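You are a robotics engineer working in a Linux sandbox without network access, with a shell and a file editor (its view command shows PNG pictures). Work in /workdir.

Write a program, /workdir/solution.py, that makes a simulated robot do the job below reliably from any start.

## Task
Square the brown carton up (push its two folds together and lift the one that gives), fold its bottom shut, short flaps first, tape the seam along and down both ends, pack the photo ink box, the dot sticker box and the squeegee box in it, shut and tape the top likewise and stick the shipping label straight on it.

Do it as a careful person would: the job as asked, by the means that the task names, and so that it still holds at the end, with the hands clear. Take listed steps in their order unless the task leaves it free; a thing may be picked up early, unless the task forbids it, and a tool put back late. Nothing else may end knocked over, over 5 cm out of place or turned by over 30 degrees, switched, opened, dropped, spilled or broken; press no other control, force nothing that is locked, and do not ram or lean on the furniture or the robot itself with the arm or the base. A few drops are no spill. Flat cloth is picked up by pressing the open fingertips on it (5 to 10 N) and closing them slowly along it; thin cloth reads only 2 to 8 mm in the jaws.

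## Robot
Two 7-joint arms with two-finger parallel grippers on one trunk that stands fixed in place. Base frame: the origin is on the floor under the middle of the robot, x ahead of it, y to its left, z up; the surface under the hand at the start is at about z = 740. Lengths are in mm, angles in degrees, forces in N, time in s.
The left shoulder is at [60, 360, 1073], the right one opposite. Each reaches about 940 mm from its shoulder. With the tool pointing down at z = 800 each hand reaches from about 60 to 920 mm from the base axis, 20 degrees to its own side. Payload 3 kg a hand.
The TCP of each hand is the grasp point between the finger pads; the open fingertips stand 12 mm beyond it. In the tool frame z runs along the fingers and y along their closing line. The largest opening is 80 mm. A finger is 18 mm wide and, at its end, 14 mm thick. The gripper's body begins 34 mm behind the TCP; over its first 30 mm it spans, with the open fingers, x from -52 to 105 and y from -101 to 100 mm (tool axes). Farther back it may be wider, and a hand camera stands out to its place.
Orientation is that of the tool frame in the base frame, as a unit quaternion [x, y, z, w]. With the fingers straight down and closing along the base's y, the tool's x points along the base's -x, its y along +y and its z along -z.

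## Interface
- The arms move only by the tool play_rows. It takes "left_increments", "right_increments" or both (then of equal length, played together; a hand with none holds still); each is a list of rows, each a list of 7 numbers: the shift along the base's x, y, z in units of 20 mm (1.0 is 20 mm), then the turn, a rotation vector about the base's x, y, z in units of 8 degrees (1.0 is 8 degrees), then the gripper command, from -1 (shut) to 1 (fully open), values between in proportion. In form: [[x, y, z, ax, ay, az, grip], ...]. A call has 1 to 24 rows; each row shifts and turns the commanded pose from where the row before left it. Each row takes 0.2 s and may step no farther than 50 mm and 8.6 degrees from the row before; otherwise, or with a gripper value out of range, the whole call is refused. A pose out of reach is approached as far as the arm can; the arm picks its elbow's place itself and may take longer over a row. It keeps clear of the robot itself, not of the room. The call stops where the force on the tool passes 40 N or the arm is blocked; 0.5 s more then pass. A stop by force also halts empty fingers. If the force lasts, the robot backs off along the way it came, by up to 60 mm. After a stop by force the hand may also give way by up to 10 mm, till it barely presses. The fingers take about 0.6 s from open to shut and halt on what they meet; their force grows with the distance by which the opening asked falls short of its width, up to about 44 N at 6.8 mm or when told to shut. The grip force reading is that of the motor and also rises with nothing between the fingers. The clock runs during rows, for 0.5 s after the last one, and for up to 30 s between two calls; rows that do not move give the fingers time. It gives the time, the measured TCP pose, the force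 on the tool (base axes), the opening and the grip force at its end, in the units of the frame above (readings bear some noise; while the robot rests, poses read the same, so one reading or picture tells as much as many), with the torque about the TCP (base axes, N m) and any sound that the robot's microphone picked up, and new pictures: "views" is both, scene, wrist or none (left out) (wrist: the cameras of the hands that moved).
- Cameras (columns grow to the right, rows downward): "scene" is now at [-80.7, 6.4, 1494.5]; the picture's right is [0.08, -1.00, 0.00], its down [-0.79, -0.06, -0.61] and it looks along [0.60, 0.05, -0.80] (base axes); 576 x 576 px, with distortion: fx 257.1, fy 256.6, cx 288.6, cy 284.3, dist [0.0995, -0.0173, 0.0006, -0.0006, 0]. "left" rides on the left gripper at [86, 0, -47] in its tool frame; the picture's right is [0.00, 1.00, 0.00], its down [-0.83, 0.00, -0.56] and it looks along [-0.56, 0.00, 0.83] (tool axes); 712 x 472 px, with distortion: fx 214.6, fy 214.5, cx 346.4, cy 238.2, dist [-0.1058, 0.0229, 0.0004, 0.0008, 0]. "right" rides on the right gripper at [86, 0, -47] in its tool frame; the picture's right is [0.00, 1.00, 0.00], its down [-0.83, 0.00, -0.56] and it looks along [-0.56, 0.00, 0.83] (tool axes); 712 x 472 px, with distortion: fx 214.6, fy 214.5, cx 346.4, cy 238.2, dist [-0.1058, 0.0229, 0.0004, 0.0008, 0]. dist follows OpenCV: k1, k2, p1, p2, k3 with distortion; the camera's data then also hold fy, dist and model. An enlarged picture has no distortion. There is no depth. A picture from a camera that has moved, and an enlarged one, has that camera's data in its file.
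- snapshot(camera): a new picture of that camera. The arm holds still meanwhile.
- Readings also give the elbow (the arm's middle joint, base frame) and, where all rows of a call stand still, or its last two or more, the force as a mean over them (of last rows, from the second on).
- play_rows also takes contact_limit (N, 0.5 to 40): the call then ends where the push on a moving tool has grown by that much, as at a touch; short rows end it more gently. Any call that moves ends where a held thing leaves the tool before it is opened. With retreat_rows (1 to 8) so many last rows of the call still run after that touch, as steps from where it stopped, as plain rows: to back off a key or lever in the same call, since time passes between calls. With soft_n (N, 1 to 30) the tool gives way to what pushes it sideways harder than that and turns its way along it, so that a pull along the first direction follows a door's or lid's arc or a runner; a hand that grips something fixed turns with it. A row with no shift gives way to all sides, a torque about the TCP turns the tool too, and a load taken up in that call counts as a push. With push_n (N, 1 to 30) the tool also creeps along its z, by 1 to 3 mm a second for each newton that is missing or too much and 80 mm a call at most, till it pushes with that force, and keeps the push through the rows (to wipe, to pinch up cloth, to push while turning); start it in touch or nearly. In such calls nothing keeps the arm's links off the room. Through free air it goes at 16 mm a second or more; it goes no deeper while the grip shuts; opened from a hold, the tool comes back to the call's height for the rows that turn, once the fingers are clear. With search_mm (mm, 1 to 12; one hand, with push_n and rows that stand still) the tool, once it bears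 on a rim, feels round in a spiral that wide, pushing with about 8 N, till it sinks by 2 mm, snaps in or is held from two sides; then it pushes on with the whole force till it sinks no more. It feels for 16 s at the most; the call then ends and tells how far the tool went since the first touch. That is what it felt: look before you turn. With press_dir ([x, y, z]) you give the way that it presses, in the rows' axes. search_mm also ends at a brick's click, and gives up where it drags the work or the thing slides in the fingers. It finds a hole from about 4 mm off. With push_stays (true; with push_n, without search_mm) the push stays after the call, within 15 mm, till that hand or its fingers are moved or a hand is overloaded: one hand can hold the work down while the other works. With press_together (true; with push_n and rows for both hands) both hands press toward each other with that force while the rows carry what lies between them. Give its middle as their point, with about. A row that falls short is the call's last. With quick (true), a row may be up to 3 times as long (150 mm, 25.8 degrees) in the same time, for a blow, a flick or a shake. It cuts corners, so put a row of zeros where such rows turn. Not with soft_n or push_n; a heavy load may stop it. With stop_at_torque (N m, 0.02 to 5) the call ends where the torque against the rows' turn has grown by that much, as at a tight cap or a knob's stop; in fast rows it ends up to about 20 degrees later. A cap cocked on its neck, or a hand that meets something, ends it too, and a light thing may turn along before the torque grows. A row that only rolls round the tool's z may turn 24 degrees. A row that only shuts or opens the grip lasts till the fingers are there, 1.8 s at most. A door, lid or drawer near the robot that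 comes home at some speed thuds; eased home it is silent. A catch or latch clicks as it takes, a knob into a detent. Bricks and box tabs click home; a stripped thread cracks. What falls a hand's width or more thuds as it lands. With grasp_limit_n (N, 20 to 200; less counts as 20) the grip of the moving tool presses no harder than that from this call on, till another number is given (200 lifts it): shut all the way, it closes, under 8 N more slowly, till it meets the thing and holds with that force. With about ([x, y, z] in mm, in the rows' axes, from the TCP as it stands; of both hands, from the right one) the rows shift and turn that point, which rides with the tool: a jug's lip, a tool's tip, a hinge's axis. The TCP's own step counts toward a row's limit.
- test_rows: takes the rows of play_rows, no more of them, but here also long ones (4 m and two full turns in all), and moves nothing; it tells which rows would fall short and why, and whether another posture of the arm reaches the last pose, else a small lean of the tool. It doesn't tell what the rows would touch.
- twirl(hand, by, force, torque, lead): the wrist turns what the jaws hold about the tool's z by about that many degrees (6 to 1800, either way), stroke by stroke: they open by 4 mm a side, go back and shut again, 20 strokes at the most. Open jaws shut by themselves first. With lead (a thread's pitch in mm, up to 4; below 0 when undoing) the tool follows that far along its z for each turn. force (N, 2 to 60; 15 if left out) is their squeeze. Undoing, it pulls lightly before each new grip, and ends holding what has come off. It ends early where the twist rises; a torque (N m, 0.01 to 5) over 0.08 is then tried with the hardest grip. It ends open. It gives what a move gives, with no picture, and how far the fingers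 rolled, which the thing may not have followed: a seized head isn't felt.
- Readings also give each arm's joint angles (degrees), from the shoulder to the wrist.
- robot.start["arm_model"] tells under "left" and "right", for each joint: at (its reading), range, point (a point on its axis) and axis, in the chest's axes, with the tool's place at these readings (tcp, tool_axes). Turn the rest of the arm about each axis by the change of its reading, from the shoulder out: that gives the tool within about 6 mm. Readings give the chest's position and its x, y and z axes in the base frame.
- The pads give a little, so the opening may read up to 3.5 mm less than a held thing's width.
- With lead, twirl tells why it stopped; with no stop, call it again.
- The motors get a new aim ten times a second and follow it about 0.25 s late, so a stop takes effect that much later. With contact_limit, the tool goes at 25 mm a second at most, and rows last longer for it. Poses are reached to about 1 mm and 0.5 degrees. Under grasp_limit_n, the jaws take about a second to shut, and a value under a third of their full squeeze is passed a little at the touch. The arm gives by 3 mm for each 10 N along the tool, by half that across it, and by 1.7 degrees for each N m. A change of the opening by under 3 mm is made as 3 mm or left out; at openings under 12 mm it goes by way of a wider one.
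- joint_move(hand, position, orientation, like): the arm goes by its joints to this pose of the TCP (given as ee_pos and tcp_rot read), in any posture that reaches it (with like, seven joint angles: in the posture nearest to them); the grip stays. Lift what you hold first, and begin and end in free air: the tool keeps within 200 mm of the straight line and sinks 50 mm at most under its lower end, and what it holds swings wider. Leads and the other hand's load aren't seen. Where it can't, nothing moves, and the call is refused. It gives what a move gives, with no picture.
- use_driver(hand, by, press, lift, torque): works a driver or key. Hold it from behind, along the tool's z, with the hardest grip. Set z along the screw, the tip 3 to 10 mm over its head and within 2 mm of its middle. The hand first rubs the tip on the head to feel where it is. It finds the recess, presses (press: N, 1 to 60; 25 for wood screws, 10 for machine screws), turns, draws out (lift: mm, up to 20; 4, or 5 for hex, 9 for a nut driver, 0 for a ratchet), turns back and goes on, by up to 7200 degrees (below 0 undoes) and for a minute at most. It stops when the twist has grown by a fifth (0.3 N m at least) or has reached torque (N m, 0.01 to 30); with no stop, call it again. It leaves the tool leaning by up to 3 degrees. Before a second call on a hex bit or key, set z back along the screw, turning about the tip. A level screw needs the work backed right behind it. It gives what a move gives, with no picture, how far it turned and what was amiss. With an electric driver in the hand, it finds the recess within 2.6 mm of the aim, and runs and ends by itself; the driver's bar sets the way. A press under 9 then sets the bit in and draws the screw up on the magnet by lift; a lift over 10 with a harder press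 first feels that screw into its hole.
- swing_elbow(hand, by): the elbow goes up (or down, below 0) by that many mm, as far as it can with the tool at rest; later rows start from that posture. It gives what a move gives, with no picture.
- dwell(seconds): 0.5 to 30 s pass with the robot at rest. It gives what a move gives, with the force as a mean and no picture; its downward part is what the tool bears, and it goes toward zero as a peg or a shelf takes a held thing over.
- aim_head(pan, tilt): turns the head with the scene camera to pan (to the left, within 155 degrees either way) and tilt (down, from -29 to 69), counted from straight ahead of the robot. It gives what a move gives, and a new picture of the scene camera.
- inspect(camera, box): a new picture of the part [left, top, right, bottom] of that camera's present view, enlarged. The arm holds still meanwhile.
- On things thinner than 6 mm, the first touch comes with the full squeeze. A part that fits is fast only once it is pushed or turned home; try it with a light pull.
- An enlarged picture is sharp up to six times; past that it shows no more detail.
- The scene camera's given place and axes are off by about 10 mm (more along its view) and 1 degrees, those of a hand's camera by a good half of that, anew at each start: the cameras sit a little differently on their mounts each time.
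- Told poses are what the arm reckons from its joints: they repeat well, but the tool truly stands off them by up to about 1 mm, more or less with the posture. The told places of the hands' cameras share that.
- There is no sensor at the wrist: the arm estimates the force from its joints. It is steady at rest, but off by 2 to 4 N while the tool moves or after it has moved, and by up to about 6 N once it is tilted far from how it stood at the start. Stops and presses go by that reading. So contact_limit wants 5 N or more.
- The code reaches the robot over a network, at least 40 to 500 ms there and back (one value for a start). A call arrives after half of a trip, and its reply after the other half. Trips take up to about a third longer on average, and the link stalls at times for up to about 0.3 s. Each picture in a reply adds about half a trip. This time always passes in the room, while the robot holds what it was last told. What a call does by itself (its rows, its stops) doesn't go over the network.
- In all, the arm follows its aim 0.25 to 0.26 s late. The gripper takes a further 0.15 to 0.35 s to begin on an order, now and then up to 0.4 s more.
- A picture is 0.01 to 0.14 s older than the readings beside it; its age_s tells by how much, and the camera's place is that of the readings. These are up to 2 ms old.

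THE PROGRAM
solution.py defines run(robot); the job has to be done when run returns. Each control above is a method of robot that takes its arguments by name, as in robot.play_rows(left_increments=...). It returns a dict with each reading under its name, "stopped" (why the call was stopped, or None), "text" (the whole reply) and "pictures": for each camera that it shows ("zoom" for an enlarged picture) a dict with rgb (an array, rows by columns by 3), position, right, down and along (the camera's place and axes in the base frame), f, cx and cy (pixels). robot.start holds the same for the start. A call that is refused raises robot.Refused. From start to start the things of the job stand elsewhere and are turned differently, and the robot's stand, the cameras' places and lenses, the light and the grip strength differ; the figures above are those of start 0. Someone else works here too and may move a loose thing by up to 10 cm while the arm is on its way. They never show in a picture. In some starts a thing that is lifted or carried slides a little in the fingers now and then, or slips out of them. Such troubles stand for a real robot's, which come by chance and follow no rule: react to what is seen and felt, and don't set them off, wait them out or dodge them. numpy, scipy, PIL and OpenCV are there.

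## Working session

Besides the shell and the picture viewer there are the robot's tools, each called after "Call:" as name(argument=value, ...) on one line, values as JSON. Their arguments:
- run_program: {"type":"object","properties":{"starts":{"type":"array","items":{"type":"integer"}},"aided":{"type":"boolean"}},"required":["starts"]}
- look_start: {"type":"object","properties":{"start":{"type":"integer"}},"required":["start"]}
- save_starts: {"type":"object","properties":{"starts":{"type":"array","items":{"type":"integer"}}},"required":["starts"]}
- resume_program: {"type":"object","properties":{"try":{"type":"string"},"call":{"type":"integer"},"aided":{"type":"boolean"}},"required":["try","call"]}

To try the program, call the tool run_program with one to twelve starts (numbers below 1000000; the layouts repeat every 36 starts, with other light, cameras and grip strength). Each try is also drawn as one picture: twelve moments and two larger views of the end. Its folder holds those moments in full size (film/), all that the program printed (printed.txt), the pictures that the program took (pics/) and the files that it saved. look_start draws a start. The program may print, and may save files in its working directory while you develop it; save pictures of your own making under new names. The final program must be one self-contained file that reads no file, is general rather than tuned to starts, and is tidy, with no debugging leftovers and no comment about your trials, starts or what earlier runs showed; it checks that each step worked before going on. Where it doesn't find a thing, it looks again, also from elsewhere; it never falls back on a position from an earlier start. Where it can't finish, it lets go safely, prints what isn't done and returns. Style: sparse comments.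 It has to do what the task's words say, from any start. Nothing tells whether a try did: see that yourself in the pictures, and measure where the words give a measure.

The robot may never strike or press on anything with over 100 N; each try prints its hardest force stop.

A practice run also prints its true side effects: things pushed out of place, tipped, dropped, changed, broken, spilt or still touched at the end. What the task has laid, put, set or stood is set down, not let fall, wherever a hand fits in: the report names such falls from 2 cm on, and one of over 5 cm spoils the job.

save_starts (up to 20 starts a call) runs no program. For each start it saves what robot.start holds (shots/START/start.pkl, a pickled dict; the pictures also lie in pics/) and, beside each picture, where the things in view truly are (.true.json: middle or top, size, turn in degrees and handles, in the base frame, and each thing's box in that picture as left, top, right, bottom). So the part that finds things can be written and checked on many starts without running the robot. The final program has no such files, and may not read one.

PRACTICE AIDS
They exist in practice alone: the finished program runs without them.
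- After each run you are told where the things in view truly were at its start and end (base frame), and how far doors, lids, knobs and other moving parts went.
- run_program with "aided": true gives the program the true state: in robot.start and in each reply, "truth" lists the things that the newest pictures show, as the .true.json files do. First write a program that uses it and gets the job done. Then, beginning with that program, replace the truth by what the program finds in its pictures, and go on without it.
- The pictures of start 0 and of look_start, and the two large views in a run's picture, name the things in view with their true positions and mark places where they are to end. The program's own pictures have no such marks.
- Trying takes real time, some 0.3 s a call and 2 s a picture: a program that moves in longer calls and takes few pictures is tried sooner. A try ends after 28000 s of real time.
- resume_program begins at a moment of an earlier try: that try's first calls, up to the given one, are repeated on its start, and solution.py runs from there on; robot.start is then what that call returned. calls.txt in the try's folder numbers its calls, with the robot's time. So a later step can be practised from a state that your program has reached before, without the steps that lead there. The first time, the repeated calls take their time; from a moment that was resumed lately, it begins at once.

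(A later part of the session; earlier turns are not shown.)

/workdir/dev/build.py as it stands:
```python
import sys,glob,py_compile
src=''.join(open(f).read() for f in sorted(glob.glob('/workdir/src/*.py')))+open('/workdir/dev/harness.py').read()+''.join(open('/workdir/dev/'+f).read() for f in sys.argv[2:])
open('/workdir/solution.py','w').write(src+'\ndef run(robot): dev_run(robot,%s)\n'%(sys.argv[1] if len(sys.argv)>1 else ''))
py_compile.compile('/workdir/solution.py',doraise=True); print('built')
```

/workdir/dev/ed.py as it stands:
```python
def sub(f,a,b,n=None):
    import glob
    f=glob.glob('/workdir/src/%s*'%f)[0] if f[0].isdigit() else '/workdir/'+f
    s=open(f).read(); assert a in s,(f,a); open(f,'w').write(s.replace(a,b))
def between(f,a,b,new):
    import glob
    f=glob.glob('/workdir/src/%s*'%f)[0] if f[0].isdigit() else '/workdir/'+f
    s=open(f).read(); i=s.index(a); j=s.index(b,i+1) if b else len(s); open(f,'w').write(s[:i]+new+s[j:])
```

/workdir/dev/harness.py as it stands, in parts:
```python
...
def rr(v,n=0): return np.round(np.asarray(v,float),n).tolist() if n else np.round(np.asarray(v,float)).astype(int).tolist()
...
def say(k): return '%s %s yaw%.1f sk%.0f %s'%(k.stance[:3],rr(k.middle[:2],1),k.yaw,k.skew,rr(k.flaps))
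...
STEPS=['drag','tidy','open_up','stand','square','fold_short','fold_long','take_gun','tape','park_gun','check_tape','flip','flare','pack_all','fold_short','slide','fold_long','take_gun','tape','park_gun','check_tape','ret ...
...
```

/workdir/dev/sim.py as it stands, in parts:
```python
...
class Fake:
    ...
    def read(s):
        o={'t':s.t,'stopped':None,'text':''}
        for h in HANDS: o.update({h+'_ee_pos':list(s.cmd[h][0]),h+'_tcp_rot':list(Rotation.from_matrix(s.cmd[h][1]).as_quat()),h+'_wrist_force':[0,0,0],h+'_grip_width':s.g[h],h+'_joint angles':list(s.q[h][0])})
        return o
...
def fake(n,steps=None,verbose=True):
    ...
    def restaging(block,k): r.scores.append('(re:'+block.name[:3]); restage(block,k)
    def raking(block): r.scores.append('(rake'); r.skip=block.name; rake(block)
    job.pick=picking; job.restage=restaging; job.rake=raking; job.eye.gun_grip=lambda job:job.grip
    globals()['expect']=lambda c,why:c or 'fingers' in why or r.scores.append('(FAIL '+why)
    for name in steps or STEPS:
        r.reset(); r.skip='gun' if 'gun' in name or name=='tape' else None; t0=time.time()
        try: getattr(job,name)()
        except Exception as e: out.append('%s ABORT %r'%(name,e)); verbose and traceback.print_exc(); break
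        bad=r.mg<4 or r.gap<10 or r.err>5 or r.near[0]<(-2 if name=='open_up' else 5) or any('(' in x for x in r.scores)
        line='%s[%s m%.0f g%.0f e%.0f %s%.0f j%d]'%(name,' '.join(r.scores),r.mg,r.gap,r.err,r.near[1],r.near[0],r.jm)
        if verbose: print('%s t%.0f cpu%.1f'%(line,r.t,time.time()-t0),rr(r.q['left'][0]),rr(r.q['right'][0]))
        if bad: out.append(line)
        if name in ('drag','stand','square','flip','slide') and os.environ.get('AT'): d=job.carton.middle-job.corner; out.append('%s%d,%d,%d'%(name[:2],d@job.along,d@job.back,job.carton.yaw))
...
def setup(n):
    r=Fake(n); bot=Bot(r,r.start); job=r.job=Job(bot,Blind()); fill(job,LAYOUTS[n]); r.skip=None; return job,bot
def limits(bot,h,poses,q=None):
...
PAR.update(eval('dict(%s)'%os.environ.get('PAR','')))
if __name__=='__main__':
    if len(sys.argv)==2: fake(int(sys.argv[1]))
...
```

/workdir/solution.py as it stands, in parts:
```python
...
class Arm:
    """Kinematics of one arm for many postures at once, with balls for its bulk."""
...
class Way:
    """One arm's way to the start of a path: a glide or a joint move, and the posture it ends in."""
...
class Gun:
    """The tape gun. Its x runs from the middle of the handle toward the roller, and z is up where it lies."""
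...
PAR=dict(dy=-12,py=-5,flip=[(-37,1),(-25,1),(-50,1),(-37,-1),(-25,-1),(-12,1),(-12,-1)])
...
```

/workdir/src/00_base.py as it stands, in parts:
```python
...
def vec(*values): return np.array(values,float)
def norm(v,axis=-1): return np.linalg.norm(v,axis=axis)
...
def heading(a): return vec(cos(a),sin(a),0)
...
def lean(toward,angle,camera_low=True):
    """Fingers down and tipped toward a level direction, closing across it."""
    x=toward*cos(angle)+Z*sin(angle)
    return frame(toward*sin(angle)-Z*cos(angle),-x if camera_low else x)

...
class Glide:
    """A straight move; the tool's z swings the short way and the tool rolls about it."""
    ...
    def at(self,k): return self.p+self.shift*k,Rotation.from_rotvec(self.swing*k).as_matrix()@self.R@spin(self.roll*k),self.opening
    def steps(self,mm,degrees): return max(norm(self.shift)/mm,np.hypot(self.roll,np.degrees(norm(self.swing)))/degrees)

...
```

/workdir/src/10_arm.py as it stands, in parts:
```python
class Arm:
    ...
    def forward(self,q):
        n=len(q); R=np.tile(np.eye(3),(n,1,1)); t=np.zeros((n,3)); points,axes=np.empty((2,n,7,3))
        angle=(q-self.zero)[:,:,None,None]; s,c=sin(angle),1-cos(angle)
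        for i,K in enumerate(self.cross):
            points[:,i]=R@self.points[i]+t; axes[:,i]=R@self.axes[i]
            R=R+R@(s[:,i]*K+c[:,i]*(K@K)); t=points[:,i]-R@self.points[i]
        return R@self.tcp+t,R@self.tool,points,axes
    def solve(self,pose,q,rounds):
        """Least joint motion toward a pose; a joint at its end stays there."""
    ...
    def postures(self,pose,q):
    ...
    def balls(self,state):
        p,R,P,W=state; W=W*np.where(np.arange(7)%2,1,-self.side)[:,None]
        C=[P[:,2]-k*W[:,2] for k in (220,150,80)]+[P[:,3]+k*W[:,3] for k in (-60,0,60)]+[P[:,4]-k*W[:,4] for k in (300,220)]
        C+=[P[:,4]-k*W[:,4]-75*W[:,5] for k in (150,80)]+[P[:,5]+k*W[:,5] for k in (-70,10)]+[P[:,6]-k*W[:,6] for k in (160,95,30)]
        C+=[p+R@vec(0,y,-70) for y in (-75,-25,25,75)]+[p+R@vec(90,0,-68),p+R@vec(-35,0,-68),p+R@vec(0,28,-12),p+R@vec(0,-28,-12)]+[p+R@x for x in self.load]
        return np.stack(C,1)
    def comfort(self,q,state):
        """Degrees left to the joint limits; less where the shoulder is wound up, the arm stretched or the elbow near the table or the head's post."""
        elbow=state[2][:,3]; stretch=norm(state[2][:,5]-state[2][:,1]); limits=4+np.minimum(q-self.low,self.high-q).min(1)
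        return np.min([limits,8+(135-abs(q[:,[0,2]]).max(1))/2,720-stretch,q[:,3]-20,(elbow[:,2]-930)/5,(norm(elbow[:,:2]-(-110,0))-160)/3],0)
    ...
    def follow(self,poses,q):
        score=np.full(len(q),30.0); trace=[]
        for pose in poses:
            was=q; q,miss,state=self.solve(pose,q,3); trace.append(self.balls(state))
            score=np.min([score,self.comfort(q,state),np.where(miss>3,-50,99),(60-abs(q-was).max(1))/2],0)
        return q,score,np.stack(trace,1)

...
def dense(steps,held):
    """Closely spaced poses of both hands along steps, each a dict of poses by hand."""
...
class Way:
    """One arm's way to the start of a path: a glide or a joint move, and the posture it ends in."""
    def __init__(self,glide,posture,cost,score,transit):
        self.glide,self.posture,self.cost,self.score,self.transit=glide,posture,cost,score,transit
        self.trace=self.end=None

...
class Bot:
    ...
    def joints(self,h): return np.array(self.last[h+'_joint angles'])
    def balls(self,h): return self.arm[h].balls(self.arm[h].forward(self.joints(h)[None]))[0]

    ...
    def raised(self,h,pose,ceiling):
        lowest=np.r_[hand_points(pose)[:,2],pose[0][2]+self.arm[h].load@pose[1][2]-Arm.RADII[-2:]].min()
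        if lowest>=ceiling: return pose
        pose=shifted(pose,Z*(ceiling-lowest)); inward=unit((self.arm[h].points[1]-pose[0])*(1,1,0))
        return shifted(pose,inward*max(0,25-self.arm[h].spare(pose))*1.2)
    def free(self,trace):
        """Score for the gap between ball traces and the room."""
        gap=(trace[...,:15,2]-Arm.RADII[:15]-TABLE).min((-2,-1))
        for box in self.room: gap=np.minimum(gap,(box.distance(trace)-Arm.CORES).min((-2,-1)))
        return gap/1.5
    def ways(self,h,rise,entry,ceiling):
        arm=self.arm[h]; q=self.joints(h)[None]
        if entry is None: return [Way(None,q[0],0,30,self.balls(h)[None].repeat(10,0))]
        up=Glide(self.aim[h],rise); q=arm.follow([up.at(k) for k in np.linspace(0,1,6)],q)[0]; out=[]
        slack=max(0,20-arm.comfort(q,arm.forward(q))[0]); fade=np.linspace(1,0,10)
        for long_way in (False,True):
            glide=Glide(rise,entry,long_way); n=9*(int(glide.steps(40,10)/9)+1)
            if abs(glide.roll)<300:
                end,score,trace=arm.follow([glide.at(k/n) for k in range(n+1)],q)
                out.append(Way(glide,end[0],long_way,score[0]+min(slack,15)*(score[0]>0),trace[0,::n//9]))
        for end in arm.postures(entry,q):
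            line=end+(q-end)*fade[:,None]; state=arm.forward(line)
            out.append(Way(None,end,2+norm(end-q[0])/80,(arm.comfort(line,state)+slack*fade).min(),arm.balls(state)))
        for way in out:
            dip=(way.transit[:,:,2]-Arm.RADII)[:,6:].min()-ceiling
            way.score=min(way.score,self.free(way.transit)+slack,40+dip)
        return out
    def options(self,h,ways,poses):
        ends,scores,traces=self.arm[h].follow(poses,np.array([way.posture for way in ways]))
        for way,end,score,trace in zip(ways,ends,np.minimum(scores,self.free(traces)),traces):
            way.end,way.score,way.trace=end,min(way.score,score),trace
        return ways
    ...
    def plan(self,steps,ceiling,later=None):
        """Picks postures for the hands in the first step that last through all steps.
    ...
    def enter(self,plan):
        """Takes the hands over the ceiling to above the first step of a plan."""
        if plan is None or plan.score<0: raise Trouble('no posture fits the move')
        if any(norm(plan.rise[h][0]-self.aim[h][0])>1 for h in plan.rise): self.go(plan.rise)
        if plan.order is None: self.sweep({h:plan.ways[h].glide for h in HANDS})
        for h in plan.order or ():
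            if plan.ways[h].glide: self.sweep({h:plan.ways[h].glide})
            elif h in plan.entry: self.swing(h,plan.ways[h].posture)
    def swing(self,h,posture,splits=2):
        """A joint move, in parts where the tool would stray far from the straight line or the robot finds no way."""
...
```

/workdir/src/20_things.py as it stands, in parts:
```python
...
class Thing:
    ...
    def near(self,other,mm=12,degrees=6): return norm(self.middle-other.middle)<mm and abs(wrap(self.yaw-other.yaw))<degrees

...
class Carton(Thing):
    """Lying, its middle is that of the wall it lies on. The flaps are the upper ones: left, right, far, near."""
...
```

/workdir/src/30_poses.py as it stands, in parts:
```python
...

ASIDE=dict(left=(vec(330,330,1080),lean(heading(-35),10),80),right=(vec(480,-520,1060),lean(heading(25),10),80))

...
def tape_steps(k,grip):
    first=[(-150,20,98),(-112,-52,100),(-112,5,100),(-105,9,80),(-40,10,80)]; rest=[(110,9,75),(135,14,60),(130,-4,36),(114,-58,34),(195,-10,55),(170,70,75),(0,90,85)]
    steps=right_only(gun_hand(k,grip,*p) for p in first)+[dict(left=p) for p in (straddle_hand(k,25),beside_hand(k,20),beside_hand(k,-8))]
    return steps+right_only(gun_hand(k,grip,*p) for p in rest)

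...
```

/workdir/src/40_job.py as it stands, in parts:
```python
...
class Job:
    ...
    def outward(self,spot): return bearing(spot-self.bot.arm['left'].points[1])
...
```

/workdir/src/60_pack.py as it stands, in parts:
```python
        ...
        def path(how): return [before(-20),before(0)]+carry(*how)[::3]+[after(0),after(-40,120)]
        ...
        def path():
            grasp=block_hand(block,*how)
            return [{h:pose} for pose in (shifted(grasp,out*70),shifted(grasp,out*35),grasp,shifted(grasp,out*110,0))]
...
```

```bash
cd /workdir; export OMP_NUM_THREADS=1 OPENBLAS_NUM_THREADS=1; python3 - <<'E'
import sys; sys.path.insert(0,'dev')
from ed import *
sub('30',"left=(vec(330,330,1080),lean(heading(-35),10),80)","left=(vec(420,390,1160),lean(heading(10),15),80)")
E
time AT=1 timeout 575 python3 dev/sim.py 0,1,2,3,4,5,7,8,10,11,12,13,15,16,17,18,19,20,21,22,23,24 99 | cut -c1-520
```

```text
0 [205, -23] dr345,130,-51 stand[11 m12 g99 e0 rtable4 j0] st375,150,-51 sq340,165,-60 fl410,120,-53 flare[20 2(24,27) 20 m20 g14 e0 ldot57 j2] sl340,165,-60
1 [205, -165] dr345,130,-57 tidy[(re:squ 20 20 m21 g88 e0 rtable34 j1] stand[16 m20 g77 e0 rtable4 j0] st375,150,-57 sq310,165,-67 fl410,120,-59 flare[20 2(27,27) 19 m19 g14 e0 lpho61 j1] sl310,165,-67 tape[11 m-4 g99 e329 lfee76 j0]
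2 [205, -165] dr345,130,-51 stand[18 m21 g99 e0 rtable4 j0] st375,150,-51 sq310,165,-67 fl410,120,-59 flare[20 2(27,27) 19 m19 g14 e0 ldot50 j1] sl310,165,-67
3 [240, 83] dr360,115,-51 tidy[(re:squ 20 20 (re:pho 20 20 m25 g85 e0 ltable18 j0] stand[11 m14 g99 e0 rtable4 j1] st375,150,-51 sq340,165,-51 tape[7 m-4 g21 e155 99 j2] fl395,120,-45 flare[20 2(26,26) 20 m8 g14 e0 lpho50 j3] sl340,165,-51
4 [240, -59] dr345,130,-51 tidy[(re:squ (rake 12 m28 g80 e0 lfee22 j0] stand[18 m20 g99 e0 rtable4 j1] st375,150,-51 sq340,165,-60 fl409,120,-53 flare[20 2(27,26) 18 m18 g14 e0 lpho56 j1] sl340,165,-60
5 [205, -94] dr345,130,-51 tidy[(re:squ (rake 8 m21 g80 e0 rtable28 j0] stand[16 m18 g99 e0 rtable4 j0] st375,150,-51 sq340,165,-64 fl410,120,-56 flare[20 2(27,27) 17 m17 g14 e0 gun70 j1] sl340,165,-64
7 [205, -23] dr345,130,-51 stand[11 m12 g99 e0 rtable4 j0] st375,150,-51 sq340,165,-60 fl410,120,-53 flare[20 2(24,27) 20 m20 g14 e0 lpho50 j2] sl340,165,-60
8 [205, -94] dr359,129,-57 stand[14 m14 g99 e0 rtable4 j0] st375,150,-57 sq340,165,-64 fold_long[13 m15 g46 e7 99 j0] fl409,120,-56 flare[20 2(27,27) 17 m17 g14 e0 lpho45 j1] sl340,165,-64
10 [240, 12] dr359,129,-57 tidy[(re:squ 20 20 m30 g85 e0 lfee18 j0] stand[10 m10 g99 e0 rtable4 j1] st375,150,-57 sq340,165,-56 fl409,120,-49 flare[17 2(26,26) 20 m16 g14 e0 lpho36 j1] sl340,165,-56
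11 [240, -129] dr345,115,-51 stand[16 m21 g99 e0 rtable4 j0] st375,150,-51 sq325,165,-63 fl395,120,-56 flare[20 2(27,27) 18 m18 g14 e0 ldot40 j1] sl325,165,-63 label[20 m5 g22 e5 lfee9 j1]
12 [276, -94] dr360,130,-57 tidy[(re:squ 20 15 (re:pho 20 20 m15 g88 e0 rfee12 j0] stand[13 m23 g99 e0 rtable4 j1] st374,149,-57 sq325,165,-60 fl395,120,-61 flare[20 2(26,26) 20 m20 g14 e0 lpho52 j3] sl325,165,-60 tape[-2(16,-2) m-0 g44 e0 lfee66 j3]
13 [205, -94] dr360,115,-51 tidy[(re:squ 20 20 m30 g85 e0 lfee10 j0] stand[16 m21 g99 e0 rtable4 j0] st375,150,-51 sq340,165,-64 fl410,120,-56 flare[20 2(27,27) 17 m17 g14 e0 lpho48 j1] sl340,165,-64
15 [205, -23] dr360,130,-57 stand[7 m7 g99 e0 rtable4 j0] st375,150,-57 sq340,165,-60 fl410,120,-53 flare[20 2(24,22) 20 m20 g14 e0 lpho36 j2] sl340,165,-60
16 [205, -23] dr360,115,-51 stand[12 m13 g99 e0 rtable4 j0] st375,150,-51 sq340,165,-60 fl410,120,-53 flare[20 2(24,27) 20 m20 g14 e0 ldot41 j2] sl340,165,-60
17 [205, -23] dr345,130,-51 stand[11 m12 g99 e0 rtable4 j0] st375,150,-51 sq340,165,-60 fold_long[10 m19 g46 e10 99 j0] fl410,120,-53 flare[20 2(24,27) 20 m20 g14 e0 lpho49 j2] sl340,165,-60
18 [240, 12] dr345,130,-51 stand[15 m15 g99 e0 rtable4 j1] st375,150,-51 sq340,165,-56 tape[-24(25,-24) m-25 g35 e0 99 j2] fl409,120,-49 flare[17 2(26,26) 20 m16 g14 e0 lpho38 j1] sl340,165,-56
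19 [240, 12] dr345,130,-51 tidy[(re:squ 20 14 m14 g85 e0 lfee46 j0] stand[16 m14 g99 e0 rtable4 j1] st375,150,-51 sq340,165,-56 fl409,120,-49 flare[20 2(26,26) 17 m14 g14 e0 lpho47 j1] sl340,165,-56
20 [311, -129] dr300,145,-51 tidy[(re:pho 20 20 m30 g85 e0 ldot45 j0] stand[15 m22 g99 e0 rtable4 j0] st330,134,-51 sq265,150,-61 fl350,105,-62 flare[20 2(27,26) 20 m23 g14 e0 ldot47 j3] sl265,165,-60 fold_long[17 m17 g46 e0 lfee4 j0] tape[-3(18,-3) m-1 g49 e0 lfee39 j3]
21 [276, -94] dr345,130,-51 tidy[(re:squ 20 13 (re:pho 20 20 m30 g85 e0 lfee8 j0] stand[14 m22 g99 e0 rtable4 j0] st360,150,-51 sq325,165,-60 fl395,120,-61 flare[20 2(26,26) 20 m23 g14 e0 ldot52 j3] sl325,165,-60 tape[-2(16,-2) m-0 g44 e0 lfee64 j3]
22 [205, -94] dr390,85,-45 tidy[(re:pho 20 20 m30 g85 e0 ldot5 j0] stand[18 m21 g85 e0 rtable4 j0] st375,150,-45 sq340,165,-64 fl410,120,-56 flare[20 2(27,27) 17 m17 g14 e0 lpho39 j1] sl340,165,-64
23 [276, -94] dr345,130,-51 tidy[(re:squ 20 12 m12 g88 e0 rtable14 j0] stand[14 m22 g99 e0 rtable4 j0] st360,150,-51 sq325,165,-60 fl395,120,-61 flare[20 2(26,26) 20 m20 g14 e0 ldot40 j3] sl325,165,-60 tape[-2(16,-2) m-0 g44 e0 lfee51 j3]
24 [311, -59] dr344,114,-51 tidy[(re:squ 20 16 m16 g88 e0 rfee9 j0] stand[14 m22 g99 e0 rtable4 j0] st345,120,-51 sq325,165,-56 fl380,90,-59 flare[20 2(26,26) 20 m22 g14 e0 lpho55 j3] sl325,165,-56
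real	5m32.559s
user	10m52.763s
sys	0m0.821s
```

```bash
cd /workdir; export OMP_NUM_THREADS=1 OPENBLAS_NUM_THREADS=1; cat > /tmp/t.py <<'E'
import sys; sys.argv=['x','0','0']; __name__='x'
exec(open('/workdir/dev/sim.py').read())
job,bot=setup(0); bot.room=[]
arm=bot.arm['right']; arm.load=(np.array([Gun.ROLL,Gun.ROLLER])-Gun.GRIP[0])@Gun.GRIP[1]
print(np.c_[arm.low,arm.high].T)
def score(k):
    st=[s for s in tape_steps(k,Gun.GRIP) if 'right' in s]; P=dense(st,bot.aim)['right']
    Q=arm.postures(P[0],bot.joints('right')); 
    if not len(Q): return -50,0,None
    e,sc,tr=arm.follow(P,Q); return sc.max(),(sc>5).sum(),Q[sc.argmax()]
def one(a):
    stance,x,y=a; o='%s %d %d out%d '%(stance[:3],x,y,job.outward(vec(x,y,0)))
    for yaw in range(-80,-39,8):
        s=score(Carton(vec(x,y,0),yaw,stance,90)); o+=' %d:%3d/%-2d'%(yaw,s[0],s[1])
    return o+str(rr(s[2]) if s[2] is not None else '')
from multiprocessing import Pool
for o in Pool(2).map(one,[(s,x,y) for s in('inverted','upright') for x in(540,600,660) for y in(-40,-120,-200,-270)]): print(o)
E
time python3 /tmp/t.py
```

```text
[[-159.  -94. -159.   11. -159.  -28. -204.]
 [ 159.   94.  159.  169.  159.  174.  114.]]Traceback (most recent call last):
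  File "/tmp/t.py", line 17, in <module>
    for o in Pool(2).map(one,[(s,x,y) for s in('inverted','upright') for x in(540,600,660) for y in(-40,-120,-200,-270)]): print(o)
             ~~~~~~~~~~~^^^^^^^^^^^^^^^^^^^^^^^^^^^^^^^^^^^^^^^^^^^^^^^^^^^^^^^^^^^^^^^^^^^^^^^^^^^^^^^^^^^^^^^^^^^^^^^^^
    return self._map_async(func, iterable, mapstar, chunksize).get()
           ~~~~~~~~~~~~~~~~~~~~~~~~~~~~~~~~~~~~~~~~~~~~~~~~~~~~~~~^^
    raise self._value
    put(task)
    ~~~^^^^^^
    self._send_bytes(_ForkingPickler.dumps(obj))
                     ~~~~~~~~~~~~~~~~~~~~~^^^^^
    cls(buf, protocol).dump(obj)
    ~~~~~~~~~~~~~~~~~~~~~~~^^^^^
_pickle.PicklingError: Can't pickle <function one at 0x7f9039551d00>: import of module 'x' failed

real	0m0.757s
user	0m0.536s
sys	0m0.113s
```

```bash
cd /workdir; export OMP_NUM_THREADS=1 OPENBLAS_NUM_THREADS=1; sed -i "s/^if __name__=='__main__':/if __name__=='__main__' and 'LIB' not in globals():/" dev/sim.py; sed -i "1s/.*/LIB=1/" /tmp/t.py; time python3 /tmp/t.py
```

```text
[[-159.  -94. -159.   11. -159.  -28. -204.]
 [ 159.   94.  159.  169.  159.  174.  114.]]
inv 540 -40 out-39  -80: 25/12 -72: 24/11 -64: 22/12 -56: 17/7  -48: 14/3  -40: 12/1 [-64, 84, 98, 116, -77, 34, -175]
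inv 540 -120 out-45  -80: 26/8  -72: 23/11 -64: 20/9  -56: 19/5  -48: 21/4  -40: 17/7 [105, -77, -84, 119, -58, 30, -191]
inv 540 -200 out-49  -80: 24/13 -72: 23/8  -64: 22/7  -56: 20/4  -48: 10/3  -40: 10/4 [-46, 6, 40, 116, 71, 50, 83]
inv 540 -270 out-52  -80: 22/11 -72: 20/7  -64: 18/2  -56:  7/3  -48: 11/2  -40:  4/0 [-49, 8, 35, 113, 67, 56, 82]
inv 600 -40 out-36  -80: 25/13 -72: 20/10 -64: 21/8  -56: 22/4  -48: 20/4  -40: 18/3 [-57, 78, 93, 104, -65, 30, -185]
inv 600 -120 out-41  -80: 26/11 -72: 19/15 -64: 18/7  -56: 17/4  -48: 16/2  -40: 13/3 [-65, 82, 96, 106, -61, 36, -193]
inv 600 -200 out-46  -80: 21/10 -72: 21/8  -64: 20/5  -56: 21/5  -48: 11/3  -40:  6/1 [109, -88, -79, 104, -60, 44, -201]
inv 600 -270 out-49  -80: 22/8  -72: 14/5  -64: 23/3  -56: 13/2  -48:  8/2  -40:  4/0 [-53, 22, 46, 101, 54, 49, 90]
inv 660 -40 out-33  -80: 24/10 -72: 24/10 -64: 25/7  -56: 25/3  -48: 22/1  -40: 15/1 [-48, 79, 92, 90, -60, 34, -193]
inv 660 -120 out-38  -80: 23/8  -72: 24/7  -64: 23/4  -56: 23/3  -48: 17/3  -40:  7/1 [-55, 87, 99, 91, -63, 42, -198]
inv 660 -200 out-43  -80: 21/10 -72: 21/3  -64: 20/3  -56: 18/3  -48:  9/4  -40:  4/0 [-59, 92, 104, 89, -63, 50, -204]
inv 660 -270 out-46  -80: 20/8  -72: 18/2  -64: 17/1  -56: 12/3  -48:  4/0  -40:-50/0 [-7, 28, -8, 84, 71, 63, 89]
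upr 540 -40 out-39  -80: 18/6  -72: 19/6  -64: 21/2  -56: 21/5  -48: 18/8  -40: 12/1 [-65, 84, 89, 118, -81, 26, -175]
upr 540 -120 out-45  -80: 17/7  -72: 18/6  -64: 18/7  -56: 18/8  -48: 16/5  -40: 15/2 [-74, 78, 87, 121, -61, 22, -193]
upr 540 -200 out-49  -80: 16/7  -72: 16/6  -64: 16/7  -56: 10/3  -48: 11/1  -40:  4/0 [-82, 84, 90, 121, -56, 31, -203]
upr 540 -270 out-52  -80: 19/7  -72: 16/5  -64: 12/2  -56:  8/1  -48:  4/0  -40:-50/0 [-8, 12, -7, 115, 77, 58, 71]
upr 600 -40 out-36  -80: 19/5  -72: 22/5  -64: 24/6  -56: 23/4  -48: 22/3  -40: 13/1 [-57, 83, 88, 106, -72, 26, -184]
upr 600 -120 out-41  -80: 21/6  -72: 22/5  -64: 22/5  -56: 19/5  -48:  6/1  -40:  9/1 [-65, 80, 87, 109, -58, 26, -198]
upr 600 -200 out-46  -80: 19/6  -72: 20/8  -64: 17/6  -56: 10/2  -48: 11/1  -40:  4/0 [-72, 92, 94, 107, -63, 39, -203]
upr 600 -270 out-49  -80: 19/9  -72: 17/8  -64: 18/1  -56: 13/2  -48:  4/0  -40:-50/0 [-8, 21, -6, 102, 76, 59, 76]
upr 660 -40 out-33  -80: 21/8  -72: 25/6  -64: 25/8  -56: 22/4  -48: 16/2  -40: 11/2 [-48, 80, 84, 93, -57, 25, -197]
upr 660 -120 out-38  -80: 23/5  -72: 24/5  -64: 21/8  -56: 20/2  -48: 15/1  -40:  4/0 [-56, 84, 88, 94, -55, 32, -204]
upr 660 -200 out-43  -80: 24/6  -72: 24/6  -64: 22/5  -56:  7/1  -48:  6/1  -40:-50/0 [-4, 29, -3, 91, 76, 53, 82]
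upr 660 -270 out-46  -80: 24/7  -72: 21/5  -64: 16/2  -56: 10/2  -48:  4/0  -40:-50/0 [-8, 32, -6, 88, 74, 59, 81]
real	0m15.095s
user	0m29.368s
sys	0m0.056s
```

```bash
cd /workdir; export OMP_NUM_THREADS=1 OPENBLAS_NUM_THREADS=1; cat > /tmp/t.py <<'E'
LIB=1
exec(open('/workdir/dev/sim.py').read())
def one(a):
    n,upto=a; o,job=fake(n,STEPS[:upto],False); bot=job.bot; k=job.carton; steps=tape_steps(k,job.grip); h='right'
    rise=bot.raised(h,bot.aim[h],job.ceiling); entry=bot.raised(h,steps[0][h],job.ceiling); path=dense([{h:entry}]+steps,bot.aim)
    ways=bot.ways(h,rise,entry,job.ceiling); tr=[w.score for w in ways]; bot.options(h,ways,path[h])
    e,sc,t=bot.arm[h].follow(path[h],np.array([w.posture for w in ways])); fr=bot.free(t)
    s='%d %s now %s\n'%(n,say(k),rr(bot.joints(h)))
    for i in np.argsort(-sc)[:7]: s+='  transit %.0f path %.0f room %.0f %s %s\n'%(tr[i],sc[i],fr[i],rr(ways[i].posture),limits(bot,h,path[h],ways[i].posture))
    return s
from multiprocessing import Pool
for o in Pool(2).map(one,[(18,8),(3,8),(12,18),(1,18)],1): print(o)
E
time python3 /tmp/t.py
```

```text
18 inv [597.5, -111.7] yaw-56.3 sk90 [90, 90, 90, 90] now [20, 40, -46, 80, 61, 68, -89]
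  transit -301 path 17 room 168 [-76, 78, 102, 116, -81, 35, -163] q2:13@11%
  transit -320 path 6 room 136 [-73, 87, 106, 116, -88, 43, -162] q2:2@11%
  transit -332 path 4 room 131 [-71, 94, 110, 116, -93, 50, -162] q2:0@2%
  transit -210 path -23 room 168 [-80, 51, 93, 120, -47, 14, -179] err:-50@27% pole:-23@67% q6:1@44%
  transit -234 path -23 room 168 [-79, 57, 95, 119, -57, 18, -173] pole:-23@67% q6:3@44% q2:21@67%
  transit 9 path -24 room 130 [98, -42, -86, 123, -19, 9, -199] err:-50@46% pole:-24@67% q7:0@44%
  transit 15 path -24 room 130 [99, -44, -87, 123, -27, 9, -193] err:-50@46% pole:-24@67% q7:0@44%

3 inv [597.4, -41.0] yaw-51.7 sk90 [90, 90, 90, 90] now [10, 30, -20, 86, 44, 55, -79]
  transit -181 path 21 room 168 [-67, 66, 95, 112, -71, 25, -164] 
  transit -210 path 21 room 168 [-65, 74, 99, 112, -80, 33, -162] q2:17@11%
  transit 19 path 12 room 168 [113, -59, -88, 113, -63, 20, -168] q6:21@20% pole:22@67%
  transit -246 path 4 room 131 [-62, 88, 106, 111, -91, 45, -160] q2:0@11%
  transit -61 path -25 room 140 [-69, 37, 88, 119, -10, 7, -204] pole:-25@67% q7:0@2% q6:9@44%
  transit -50 path -25 room 140 [-69, 37, 88, 119, -10, 7, -204] pole:-25@67% q7:0@0% q6:9@44%
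  transit -104 path -25 room 134 [-68, 46, 88, 117, -38, 11, -184] pole:-25@67% q7:0@44% q6:9@44%

12 upr [622.2, -207.2] yaw-60.2 sk90 [90, 90, 90, 90] now [-45, 38, 32, 78, 10, 58, -75]
  transit -23 path 21 room 119 [-84, 74, 91, 118, -72, 23, -174] q2:19@4% q5:25@67%
  transit -48 path 7 room 119 [-83, 86, 96, 117, -83, 34, -171] q2:3@11% q5:17@67% q4:24@53%
  transit -60 path 4 room 119 [-82, 94, 100, 117, -89, 41, -171] q2:0@2% q5:15@67% elz:22@11%
  transit 7 path -2 room 119 [98, -91, -81, 117, -87, 38, -171] q2:0@6% q1:3@67% q5:15@67%
  transit 14 path -3 room 119 [97, -84, -85, 117, -82, 32, -171] q1:1@67% q2:6@11% q5:18@67%
  transit 28 path -4 room 119 [96, -69, -91, 118, -66, 19, -177] err:-50@20% q1:0@65% q2:18@97%
  transit 19 path -28 room 57 [-114, -56, 84, 119, 119, 81, 92] pole:-28@58% q2:0@67% q7:4@62%

1 upr [540.9, -267.3] yaw-67.5 sk90 [90, 90, 90, 90] now [-63, 51, 57, 73, -14, 63, -67]
  transit 13 path 14 room 119 [-107, 81, 97, 135, -82, 28, -167] q2:10@11% q4:11@51%
  transit 21 path 11 room 119 [-109, 63, 94, 137, -63, 13, -177] err:-50@18% q6:7@11% q4:11@51%
  transit 6 path 6 room 119 [87, -35, -103, 111, -145, -26, -76] q6:2@0% q5:7@11% q4:16@53%
  transit 4 path 4 room 119 [88, -31, -108, 113, -133, -28, -87] q6:0@0% q4:15@53% q5:19@23%
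  transit 5 path 4 room 119 [86, -38, -99, 109, -158, -25, -65] q5:0@2% q6:3@0% q4:16@53%
  transit -10 path 4 room 119 [-105, 94, 100, 135, -89, 40, -166] q2:0@2% q4:9@51% elz:22@11%
  transit 4 path 4 room 119 [-92, 31, 72, 113, -133, -28, -87] q6:0@0% q4:15@53% q5:19@23%

real	0m39.690s
user	1m13.568s
sys	0m0.236s
```

```bash
cd /workdir; export OMP_NUM_THREADS=1 OPENBLAS_NUM_THREADS=1; python3 - <<'E'
import sys; sys.path.insert(0,'dev')
from ed import *
between('10',"    def ways(self","    def options(self",'''    def passable(self,trace,ceiling,slack):
        dip=(trace[...,2]-Arm.RADII)[...,6:].min((-2,-1))-ceiling
        return np.minimum(self.free(trace)+slack,40+dip)
    def ways(self,h,rise,entry,ceiling):
        arm=self.arm[h]; q=self.joints(h)[None]
        if entry is None: return [Way(None,q,0,30,self.balls(h)[None].repeat(11,0))]
        up=Glide(self.aim[h],rise); q=arm.follow([up.at(k) for k in np.linspace(0,1,6)],q)[0]; out=[]
        slack=max(0,20-arm.comfort(q,arm.forward(q))[0]); fade=np.linspace(1,0,11)
        for long_way in (False,True):
            glide=Glide(rise,entry,long_way); n=10*(int(glide.steps(40,10)/10)+1)
            if abs(glide.roll)<300:
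                end,score,trace=arm.follow([glide.at(k/n) for k in range(n+1)],q); trace=trace[0,::n//10]
                out.append(Way(glide,end,long_way,min(score[0]+min(slack,15)*(score[0]>0),self.passable(trace,ceiling,slack)),trace))
        for end in arm.postures(entry,q):
            for bends in (Arm.BENDS[:1],Arm.BENDS):
                lines=end+(q-end)*fade[:,None]+bends[:,None]*(1-abs(2*fade-1))[:,None]; state=arm.forward(lines.reshape(-1,7))
                traces=arm.balls(state).reshape(len(bends),11,-1,3); comfort=arm.comfort(lines.reshape(-1,7),state).reshape(-1,11)
                scores=np.minimum((comfort+slack*fade).min(1),self.passable(traces,ceiling,slack)); i=(scores-2*bends.any(1)).argmax()
                if scores[i]>min(comfort[0,-1],15)-2: break
            out.append(Way(None,lines[i,[5,10] if i else [10]],2+2*bool(i)+norm(end-q[0])/80,scores[i],traces[i]))
        return out
''')
sub('10',"    CORES=","    BENDS=np.vstack([np.zeros(7)]+[k*np.eye(7)[[0,1,2,3,5]] for k in (-60,-30,30,60)])\n    CORES=")
sub('10',"""a glide or a joint move, and the posture it ends in.""","""a glide or joint moves, and the postures these end in.""")
sub('10',"""self,glide,posture,cost,score,transit):
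        self.glide,self.posture,self.cost,self.score,self.transit=glide,posture,""","""self,glide,postures,cost,score,transit):
        self.glide,self.postures,self.cost,self.score,self.transit=glide,postures,""")
sub('10',"np.array([way.posture for way in ways])","np.array([way.postures[-1] for way in ways])")
sub('10',"            elif h in plan.entry: self.swing(h,plan.ways[h].posture)","            elif h in plan.entry:\n                for posture in plan.ways[h].postures: self.swing(h,posture)")
sub('10',"(60-abs(q-was).max(1))/2","(50-abs(q-was).max(1))/2")
sub('dev/sim.py',"or any('(' in x for x in r.scores)","or any('(' in x and x!='2(' and not(name=='flare' and x[:2]=='2(') for x in r.scores)")
sub('dev/sim.py',"r.near[0]<(-2 if name=='open_up' else 5)","r.near[0]<(-2 if name=='open_up' else 3)")
E
time PAR="dy=-19" timeout 575 python3 dev/sim.py 1,3,12,18,20,21,25,26,27,28,29,30,31,32,33,34,35,0 99 | cut -c1-420
```

```text
1 [205, -165] tidy[(re:squ 20 20 m21 g88 e0 rtable34 j1]
3 [240, 83] tidy[(re:squ 20 20 (re:pho 20 20 m25 g85 e0 ltable18 j0] tape[-8(20,-8) m23 g48 e0 99 j3]
12 [276, -94] tidy[(re:squ 20 15 (re:pho 20 20 m15 g88 e0 rfee12 j0]
18 [240, 12] tape[12 m-4 g43 e107 99 j2]
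20 [311, -129] tidy[(re:pho 19 20 m30 g85 e0 ldot45 j0]
21 [276, -94] tidy[(re:squ 20 13 (re:pho 20 20 m30 g85 e0 lfee8 j0]
25 [276, -94] tidy[(re:squ 20 20 m21 g88 e0 rtable40 j0]
26 [240, -129]
27 [240, -59] tape[9 m-4 g27 e0 99 j2]
28 [276, -94] tidy[(re:squ 20 13 m22 g88 e0 rfee10 j0]
29 [240, -59] tidy[(re:squ 20 20 m21 g88 e0 rfee12 j0]
30 [240, -129] tidy[(re:squ 20 12 (re:pho 20 20 m12 g63 e0 rtable36 j4]
31 [276, -94] tidy[(re:squ 20 20 m21 g88 e0 rtable34 j0]
32 [240, -129]
33 [240, -129] tidy[(re:dot 20 20 m30 g85 e0 lfee17 j0]
34 [276, -94] pack_all[20 19 20 20 20 20 20 (re:squ 20 11 11 14 20 m11 g99 e0 rfee16 j1]
35 [205, 47]
0 [205, -23]
real	4m28.451s
user	8m27.833s
sys	0m0.608s
```

```bash
cd /workdir; export OMP_NUM_THREADS=1 OPENBLAS_NUM_THREADS=1; cat > /tmp/t.py <<'E'
LIB=1
exec(open('/workdir/dev/sim.py').read())
def one(a):
    n,upto=a; o,job=fake(n,STEPS[:upto],False); bot=job.bot; k=job.carton; steps=tape_steps(k,job.grip); h='right'
    rise=bot.raised(h,bot.aim[h],job.ceiling); entry=bot.raised(h,steps[0][h],job.ceiling); path=dense([{h:entry}]+steps,bot.aim)
    ways=bot.ways(h,rise,entry,job.ceiling); tr=[w.score for w in ways]; bot.options(h,ways,path[h])
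    e,sc,t=bot.arm[h].follow(path[h],np.array([w.postures[-1] for w in ways])); fr=bot.free(t)
    s='%d %s now %s n%d\n'%(n,say(k),rr(bot.joints(h)),len(ways))
    for i in np.argsort(-sc)[:6]: s+='  transit %.0f path %.0f room %.0f %s %s\n'%(tr[i],sc[i],fr[i],rr(ways[i].postures[-1]),limits(bot,h,path[h],ways[i].postures[-1]))
    q=max(ways,key=lambda w:w.score).postures[-1][None]
    for i,p in enumerate(path[h]):
        q,e,st=bot.arm[h].solve(p,q,3)
        if i%3==0: s+=' %s'%rr(q[0])
    return s
from multiprocessing import Pool
PAR['dy']=-19
for o in Pool(2).map(one,[(18,8),(3,8),(27,8)],1): print(o)
E
time python3 /tmp/t.py
```

```text
18 inv [597.5, -111.7] yaw-60.3 sk90 [90, 90, 90, 90] now [9, 34, -28, 81, 49, 62, -85] n47
  transit -67 path 17 room 168 [-78, 77, 103, 119, -86, 35, -155] q2:13@11%
  transit -18 path 15 room 168 [-81, 67, 99, 120, -77, 26, -157] err:-50@60%
  transit 26 path 12 room 168 [99, -63, -83, 120, -73, 22, -159] pole:21@67%
  transit -104 path 5 room 135 [-76, 87, 107, 119, -93, 44, -155] q2:1@11%
  transit -112 path 4 room 131 [-73, 94, 110, 119, -97, 50, -156] q2:0@2%
  transit 7 path -21 room 168 [-84, 47, 94, 123, -50, 10, -172] pole:-21@67% q6:1@41%
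 [99, -63, -83, 120, -73, 22, -159] [101, -60, -93, 123, -84, 12, -150] [103, -56, -97, 124, -90, 7, -140] [102, -40, -92, 124, -105, 6, -121] [101, -36, -80, 129, -114, 17, -109] [101, -36, -80, 129, -114, 17, -109] [102, -35, -78, 131, -115, 21, -106] [109, -29, -71, 132, -112, 30, -99] [119, -13, -68, 129, -103, 41, -102] [123, 18, -68, 124, -91, 39, -106] [120, 22, -66, 125, -94, 34, -97] [127, -3, -72, 125, -95, 38, -99] [118, -29, -65, 127, -98, 42, -106] [108, -40, -66, 130, -101, 36, -114] [102, -49, -70, 129, -96, 30, -126]
3 inv [597.4, -41.0] yaw-55.7 sk90 [90, 90, 90, 90] now [20, 33, -34, 85, 52, 59, -82] n50
  transit -60 path 20 room 168 [-68, 73, 100, 115, -86, 33, -154] q2:17@11%
  transit -8 path 18 room 168 [-70, 63, 95, 115, -77, 24, -156] 
  transit -105 path 4 room 131 [-65, 88, 107, 115, -96, 46, -154] q2:0@11%
  transit 15 path -27 room 134 [-72, 35, 89, 122, -19, 4, -193] pole:-27@67% q7:0@41% q6:9@44%
  transit 4 path -50 room 119 [80, 79, -111, 119, 130, 89, 114] err:-50@41% pole:-27@67% q2:0@23%
  transit 4 path -50 room 135 [-73, 32, 91, 123, -5, 3, -204] err:-50@41% pole:-27@67% q7:0@2%
 [-70, 63, 95, 115, -77, 24, -156] [-68, 62, 86, 118, -88, 15, -146] [-66, 60, 82, 118, -94, 11, -137] [-66, 47, 87, 120, -106, 14, -124] [-64, 41, 94, 125, -113, 23, -112] [-64, 41, 94, 125, -113, 23, -112] [-62, 39, 96, 126, -114, 26, -109] [-53, 34, 99, 127, -112, 35, -102] [-31, 21, 91, 123, -106, 48, -105] [5, 28, 67, 119, -113, 73, -115] [4, 30, 66, 120, -116, 71, -108] [-16, 22, 82, 119, -105, 53, -104] [-47, 24, 104, 121, -96, 39, -107] [-60, 34, 107, 124, -99, 33, -113] [-67, 43, 105, 123, -95, 27, -124]
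27 inv [597.4, -182.4] yaw-64.3 sk90 [90, 90, 90, 90] now [12, 44, -46, 73, 62, 74, -92] n44
  transit -48 path 12 room 168 [-91, 65, 99, 123, -70, 24, -164] 
  transit -124 path 9 room 149 [-86, 84, 106, 122, -86, 40, -159] q2:5@11%
  transit 29 path 9 room 168 [90, -69, -79, 123, -74, 27, -162] q2:24@4%
  transit -92 path 7 room 168 [-89, 72, 102, 122, -77, 30, -161] q2:21@4% q6:22@93%
  transit -135 path 4 room 131 [-83, 93, 110, 122, -92, 49, -159] q2:0@2%
  transit 5 path -4 room 131 [97, -93, -71, 122, -92, 48, -159] q2:0@2% q1:0@67%
 [90, -69, -79, 123, -74, 27, -162] [91, -69, -89, 126, -85, 19, -155] [92, -67, -92, 127, -90, 15, -148] [91, -55, -85, 130, -103, 16, -134] [92, -50, -77, 135, -114, 26, -120] [92, -50, -77, 135, -114, 26, -120] [94, -49, -74, 137, -115, 29, -115] [102, -43, -68, 139, -115, 39, -106] [114, -27, -64, 136, -109, 51, -105] [129, 9, -75, 131, -98, 46, -104] [125, 14, -73, 132, -100, 39, -95] [125, -23, -69, 133, -105, 54, -102] [112, -41, -61, 134, -103, 51, -109] [102, -52, -63, 136, -104, 44, -118] [95, -61, -67, 134, -99, 38, -131]
real	0m22.525s
user	0m37.643s
sys	0m0.181s
```

```bash
cd /workdir; export OMP_NUM_THREADS=1 OPENBLAS_NUM_THREADS=1; python3 - <<'E'
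import sys; sys.path.insert(0,'dev')
from ed import *
sub('10',"BENDS=np.vstack([np.zeros(7)]+[k*np.eye(7)[[0,1,2,3,5]] for k in (-60,-30,30,60)])","BENDS=np.vstack([np.zeros(7),np.random.default_rng(0).uniform(-1,1,(50,7))*(60,50,60,30,60,50,30)])")
sub('10',"i=(scores-2*bends.any(1)).argmax()","i=(np.minimum(scores,18)-norm(bends)/30).argmax()")
sub('90',"dy=-15","dy=-19")
E
time python3 /tmp/t.py | grep -v '^ \['
```

```text
18 inv [597.5, -111.7] yaw-60.3 sk90 [90, 90, 90, 90] now [8, 34, -28, 82, 49, 62, -85] n47
  transit 18 path 17 room 168 [-78, 77, 103, 119, -86, 35, -155] q2:13@11%
  transit 26 path 15 room 168 [-81, 67, 99, 120, -77, 26, -157] err:-50@60%
  transit 26 path 12 room 168 [99, -63, -83, 120, -73, 22, -159] pole:21@67%
  transit 11 path 5 room 135 [-76, 87, 107, 119, -93, 44, -155] q2:1@11%
  transit 4 path 4 room 131 [-73, 94, 110, 119, -97, 50, -156] q2:0@2%
  transit 29 path -21 room 168 [-84, 47, 94, 123, -50, 10, -172] pole:-21@67% q6:1@41%
3 inv [597.4, -41.0] yaw-55.7 sk90 [90, 90, 90, 90] now [20, 33, -34, 85, 52, 59, -82] n50
  transit 19 path 20 room 168 [-68, 73, 100, 115, -86, 33, -154] q2:17@11%
  transit 28 path 18 room 168 [-70, 63, 95, 115, -77, 24, -156] 
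  transit 10 path 4 room 131 [-65, 88, 107, 115, -96, 46, -154] q2:0@11%
  transit 15 path -27 room 134 [-72, 35, 89, 122, -19, 4, -193] pole:-27@67% q7:0@41% q6:9@44%
  transit 4 path -50 room 119 [80, 79, -111, 119, 130, 89, 114] err:-50@41% pole:-27@67% q2:0@23%
  transit 4 path -50 room 135 [-73, 32, 91, 123, -5, 3, -204] err:-50@41% pole:-27@67% q7:0@2%
27 inv [597.4, -182.4] yaw-64.3 sk90 [90, 90, 90, 90] now [12, 44, -46, 73, 62, 74, -92] n44
  transit 26 path 12 room 168 [-91, 65, 99, 123, -70, 24, -164] 
  transit 14 path 9 room 149 [-86, 84, 106, 122, -86, 40, -159] q2:5@11%
  transit 29 path 9 room 168 [90, -69, -79, 123, -74, 27, -162] q2:24@4%
  transit 25 path 7 room 168 [-89, 72, 102, 122, -77, 30, -161] q2:21@4% q6:22@93%
  transit 5 path 4 room 131 [-83, 93, 110, 122, -92, 49, -159] q2:0@2%
  transit 5 path -4 room 131 [97, -93, -71, 122, -92, 48, -159] q2:0@2% q1:0@67%
real	0m24.381s
user	0m44.319s
sys	0m0.377s
```

```bash
cd /workdir; python3 dev/build.py
```

```text
built
```

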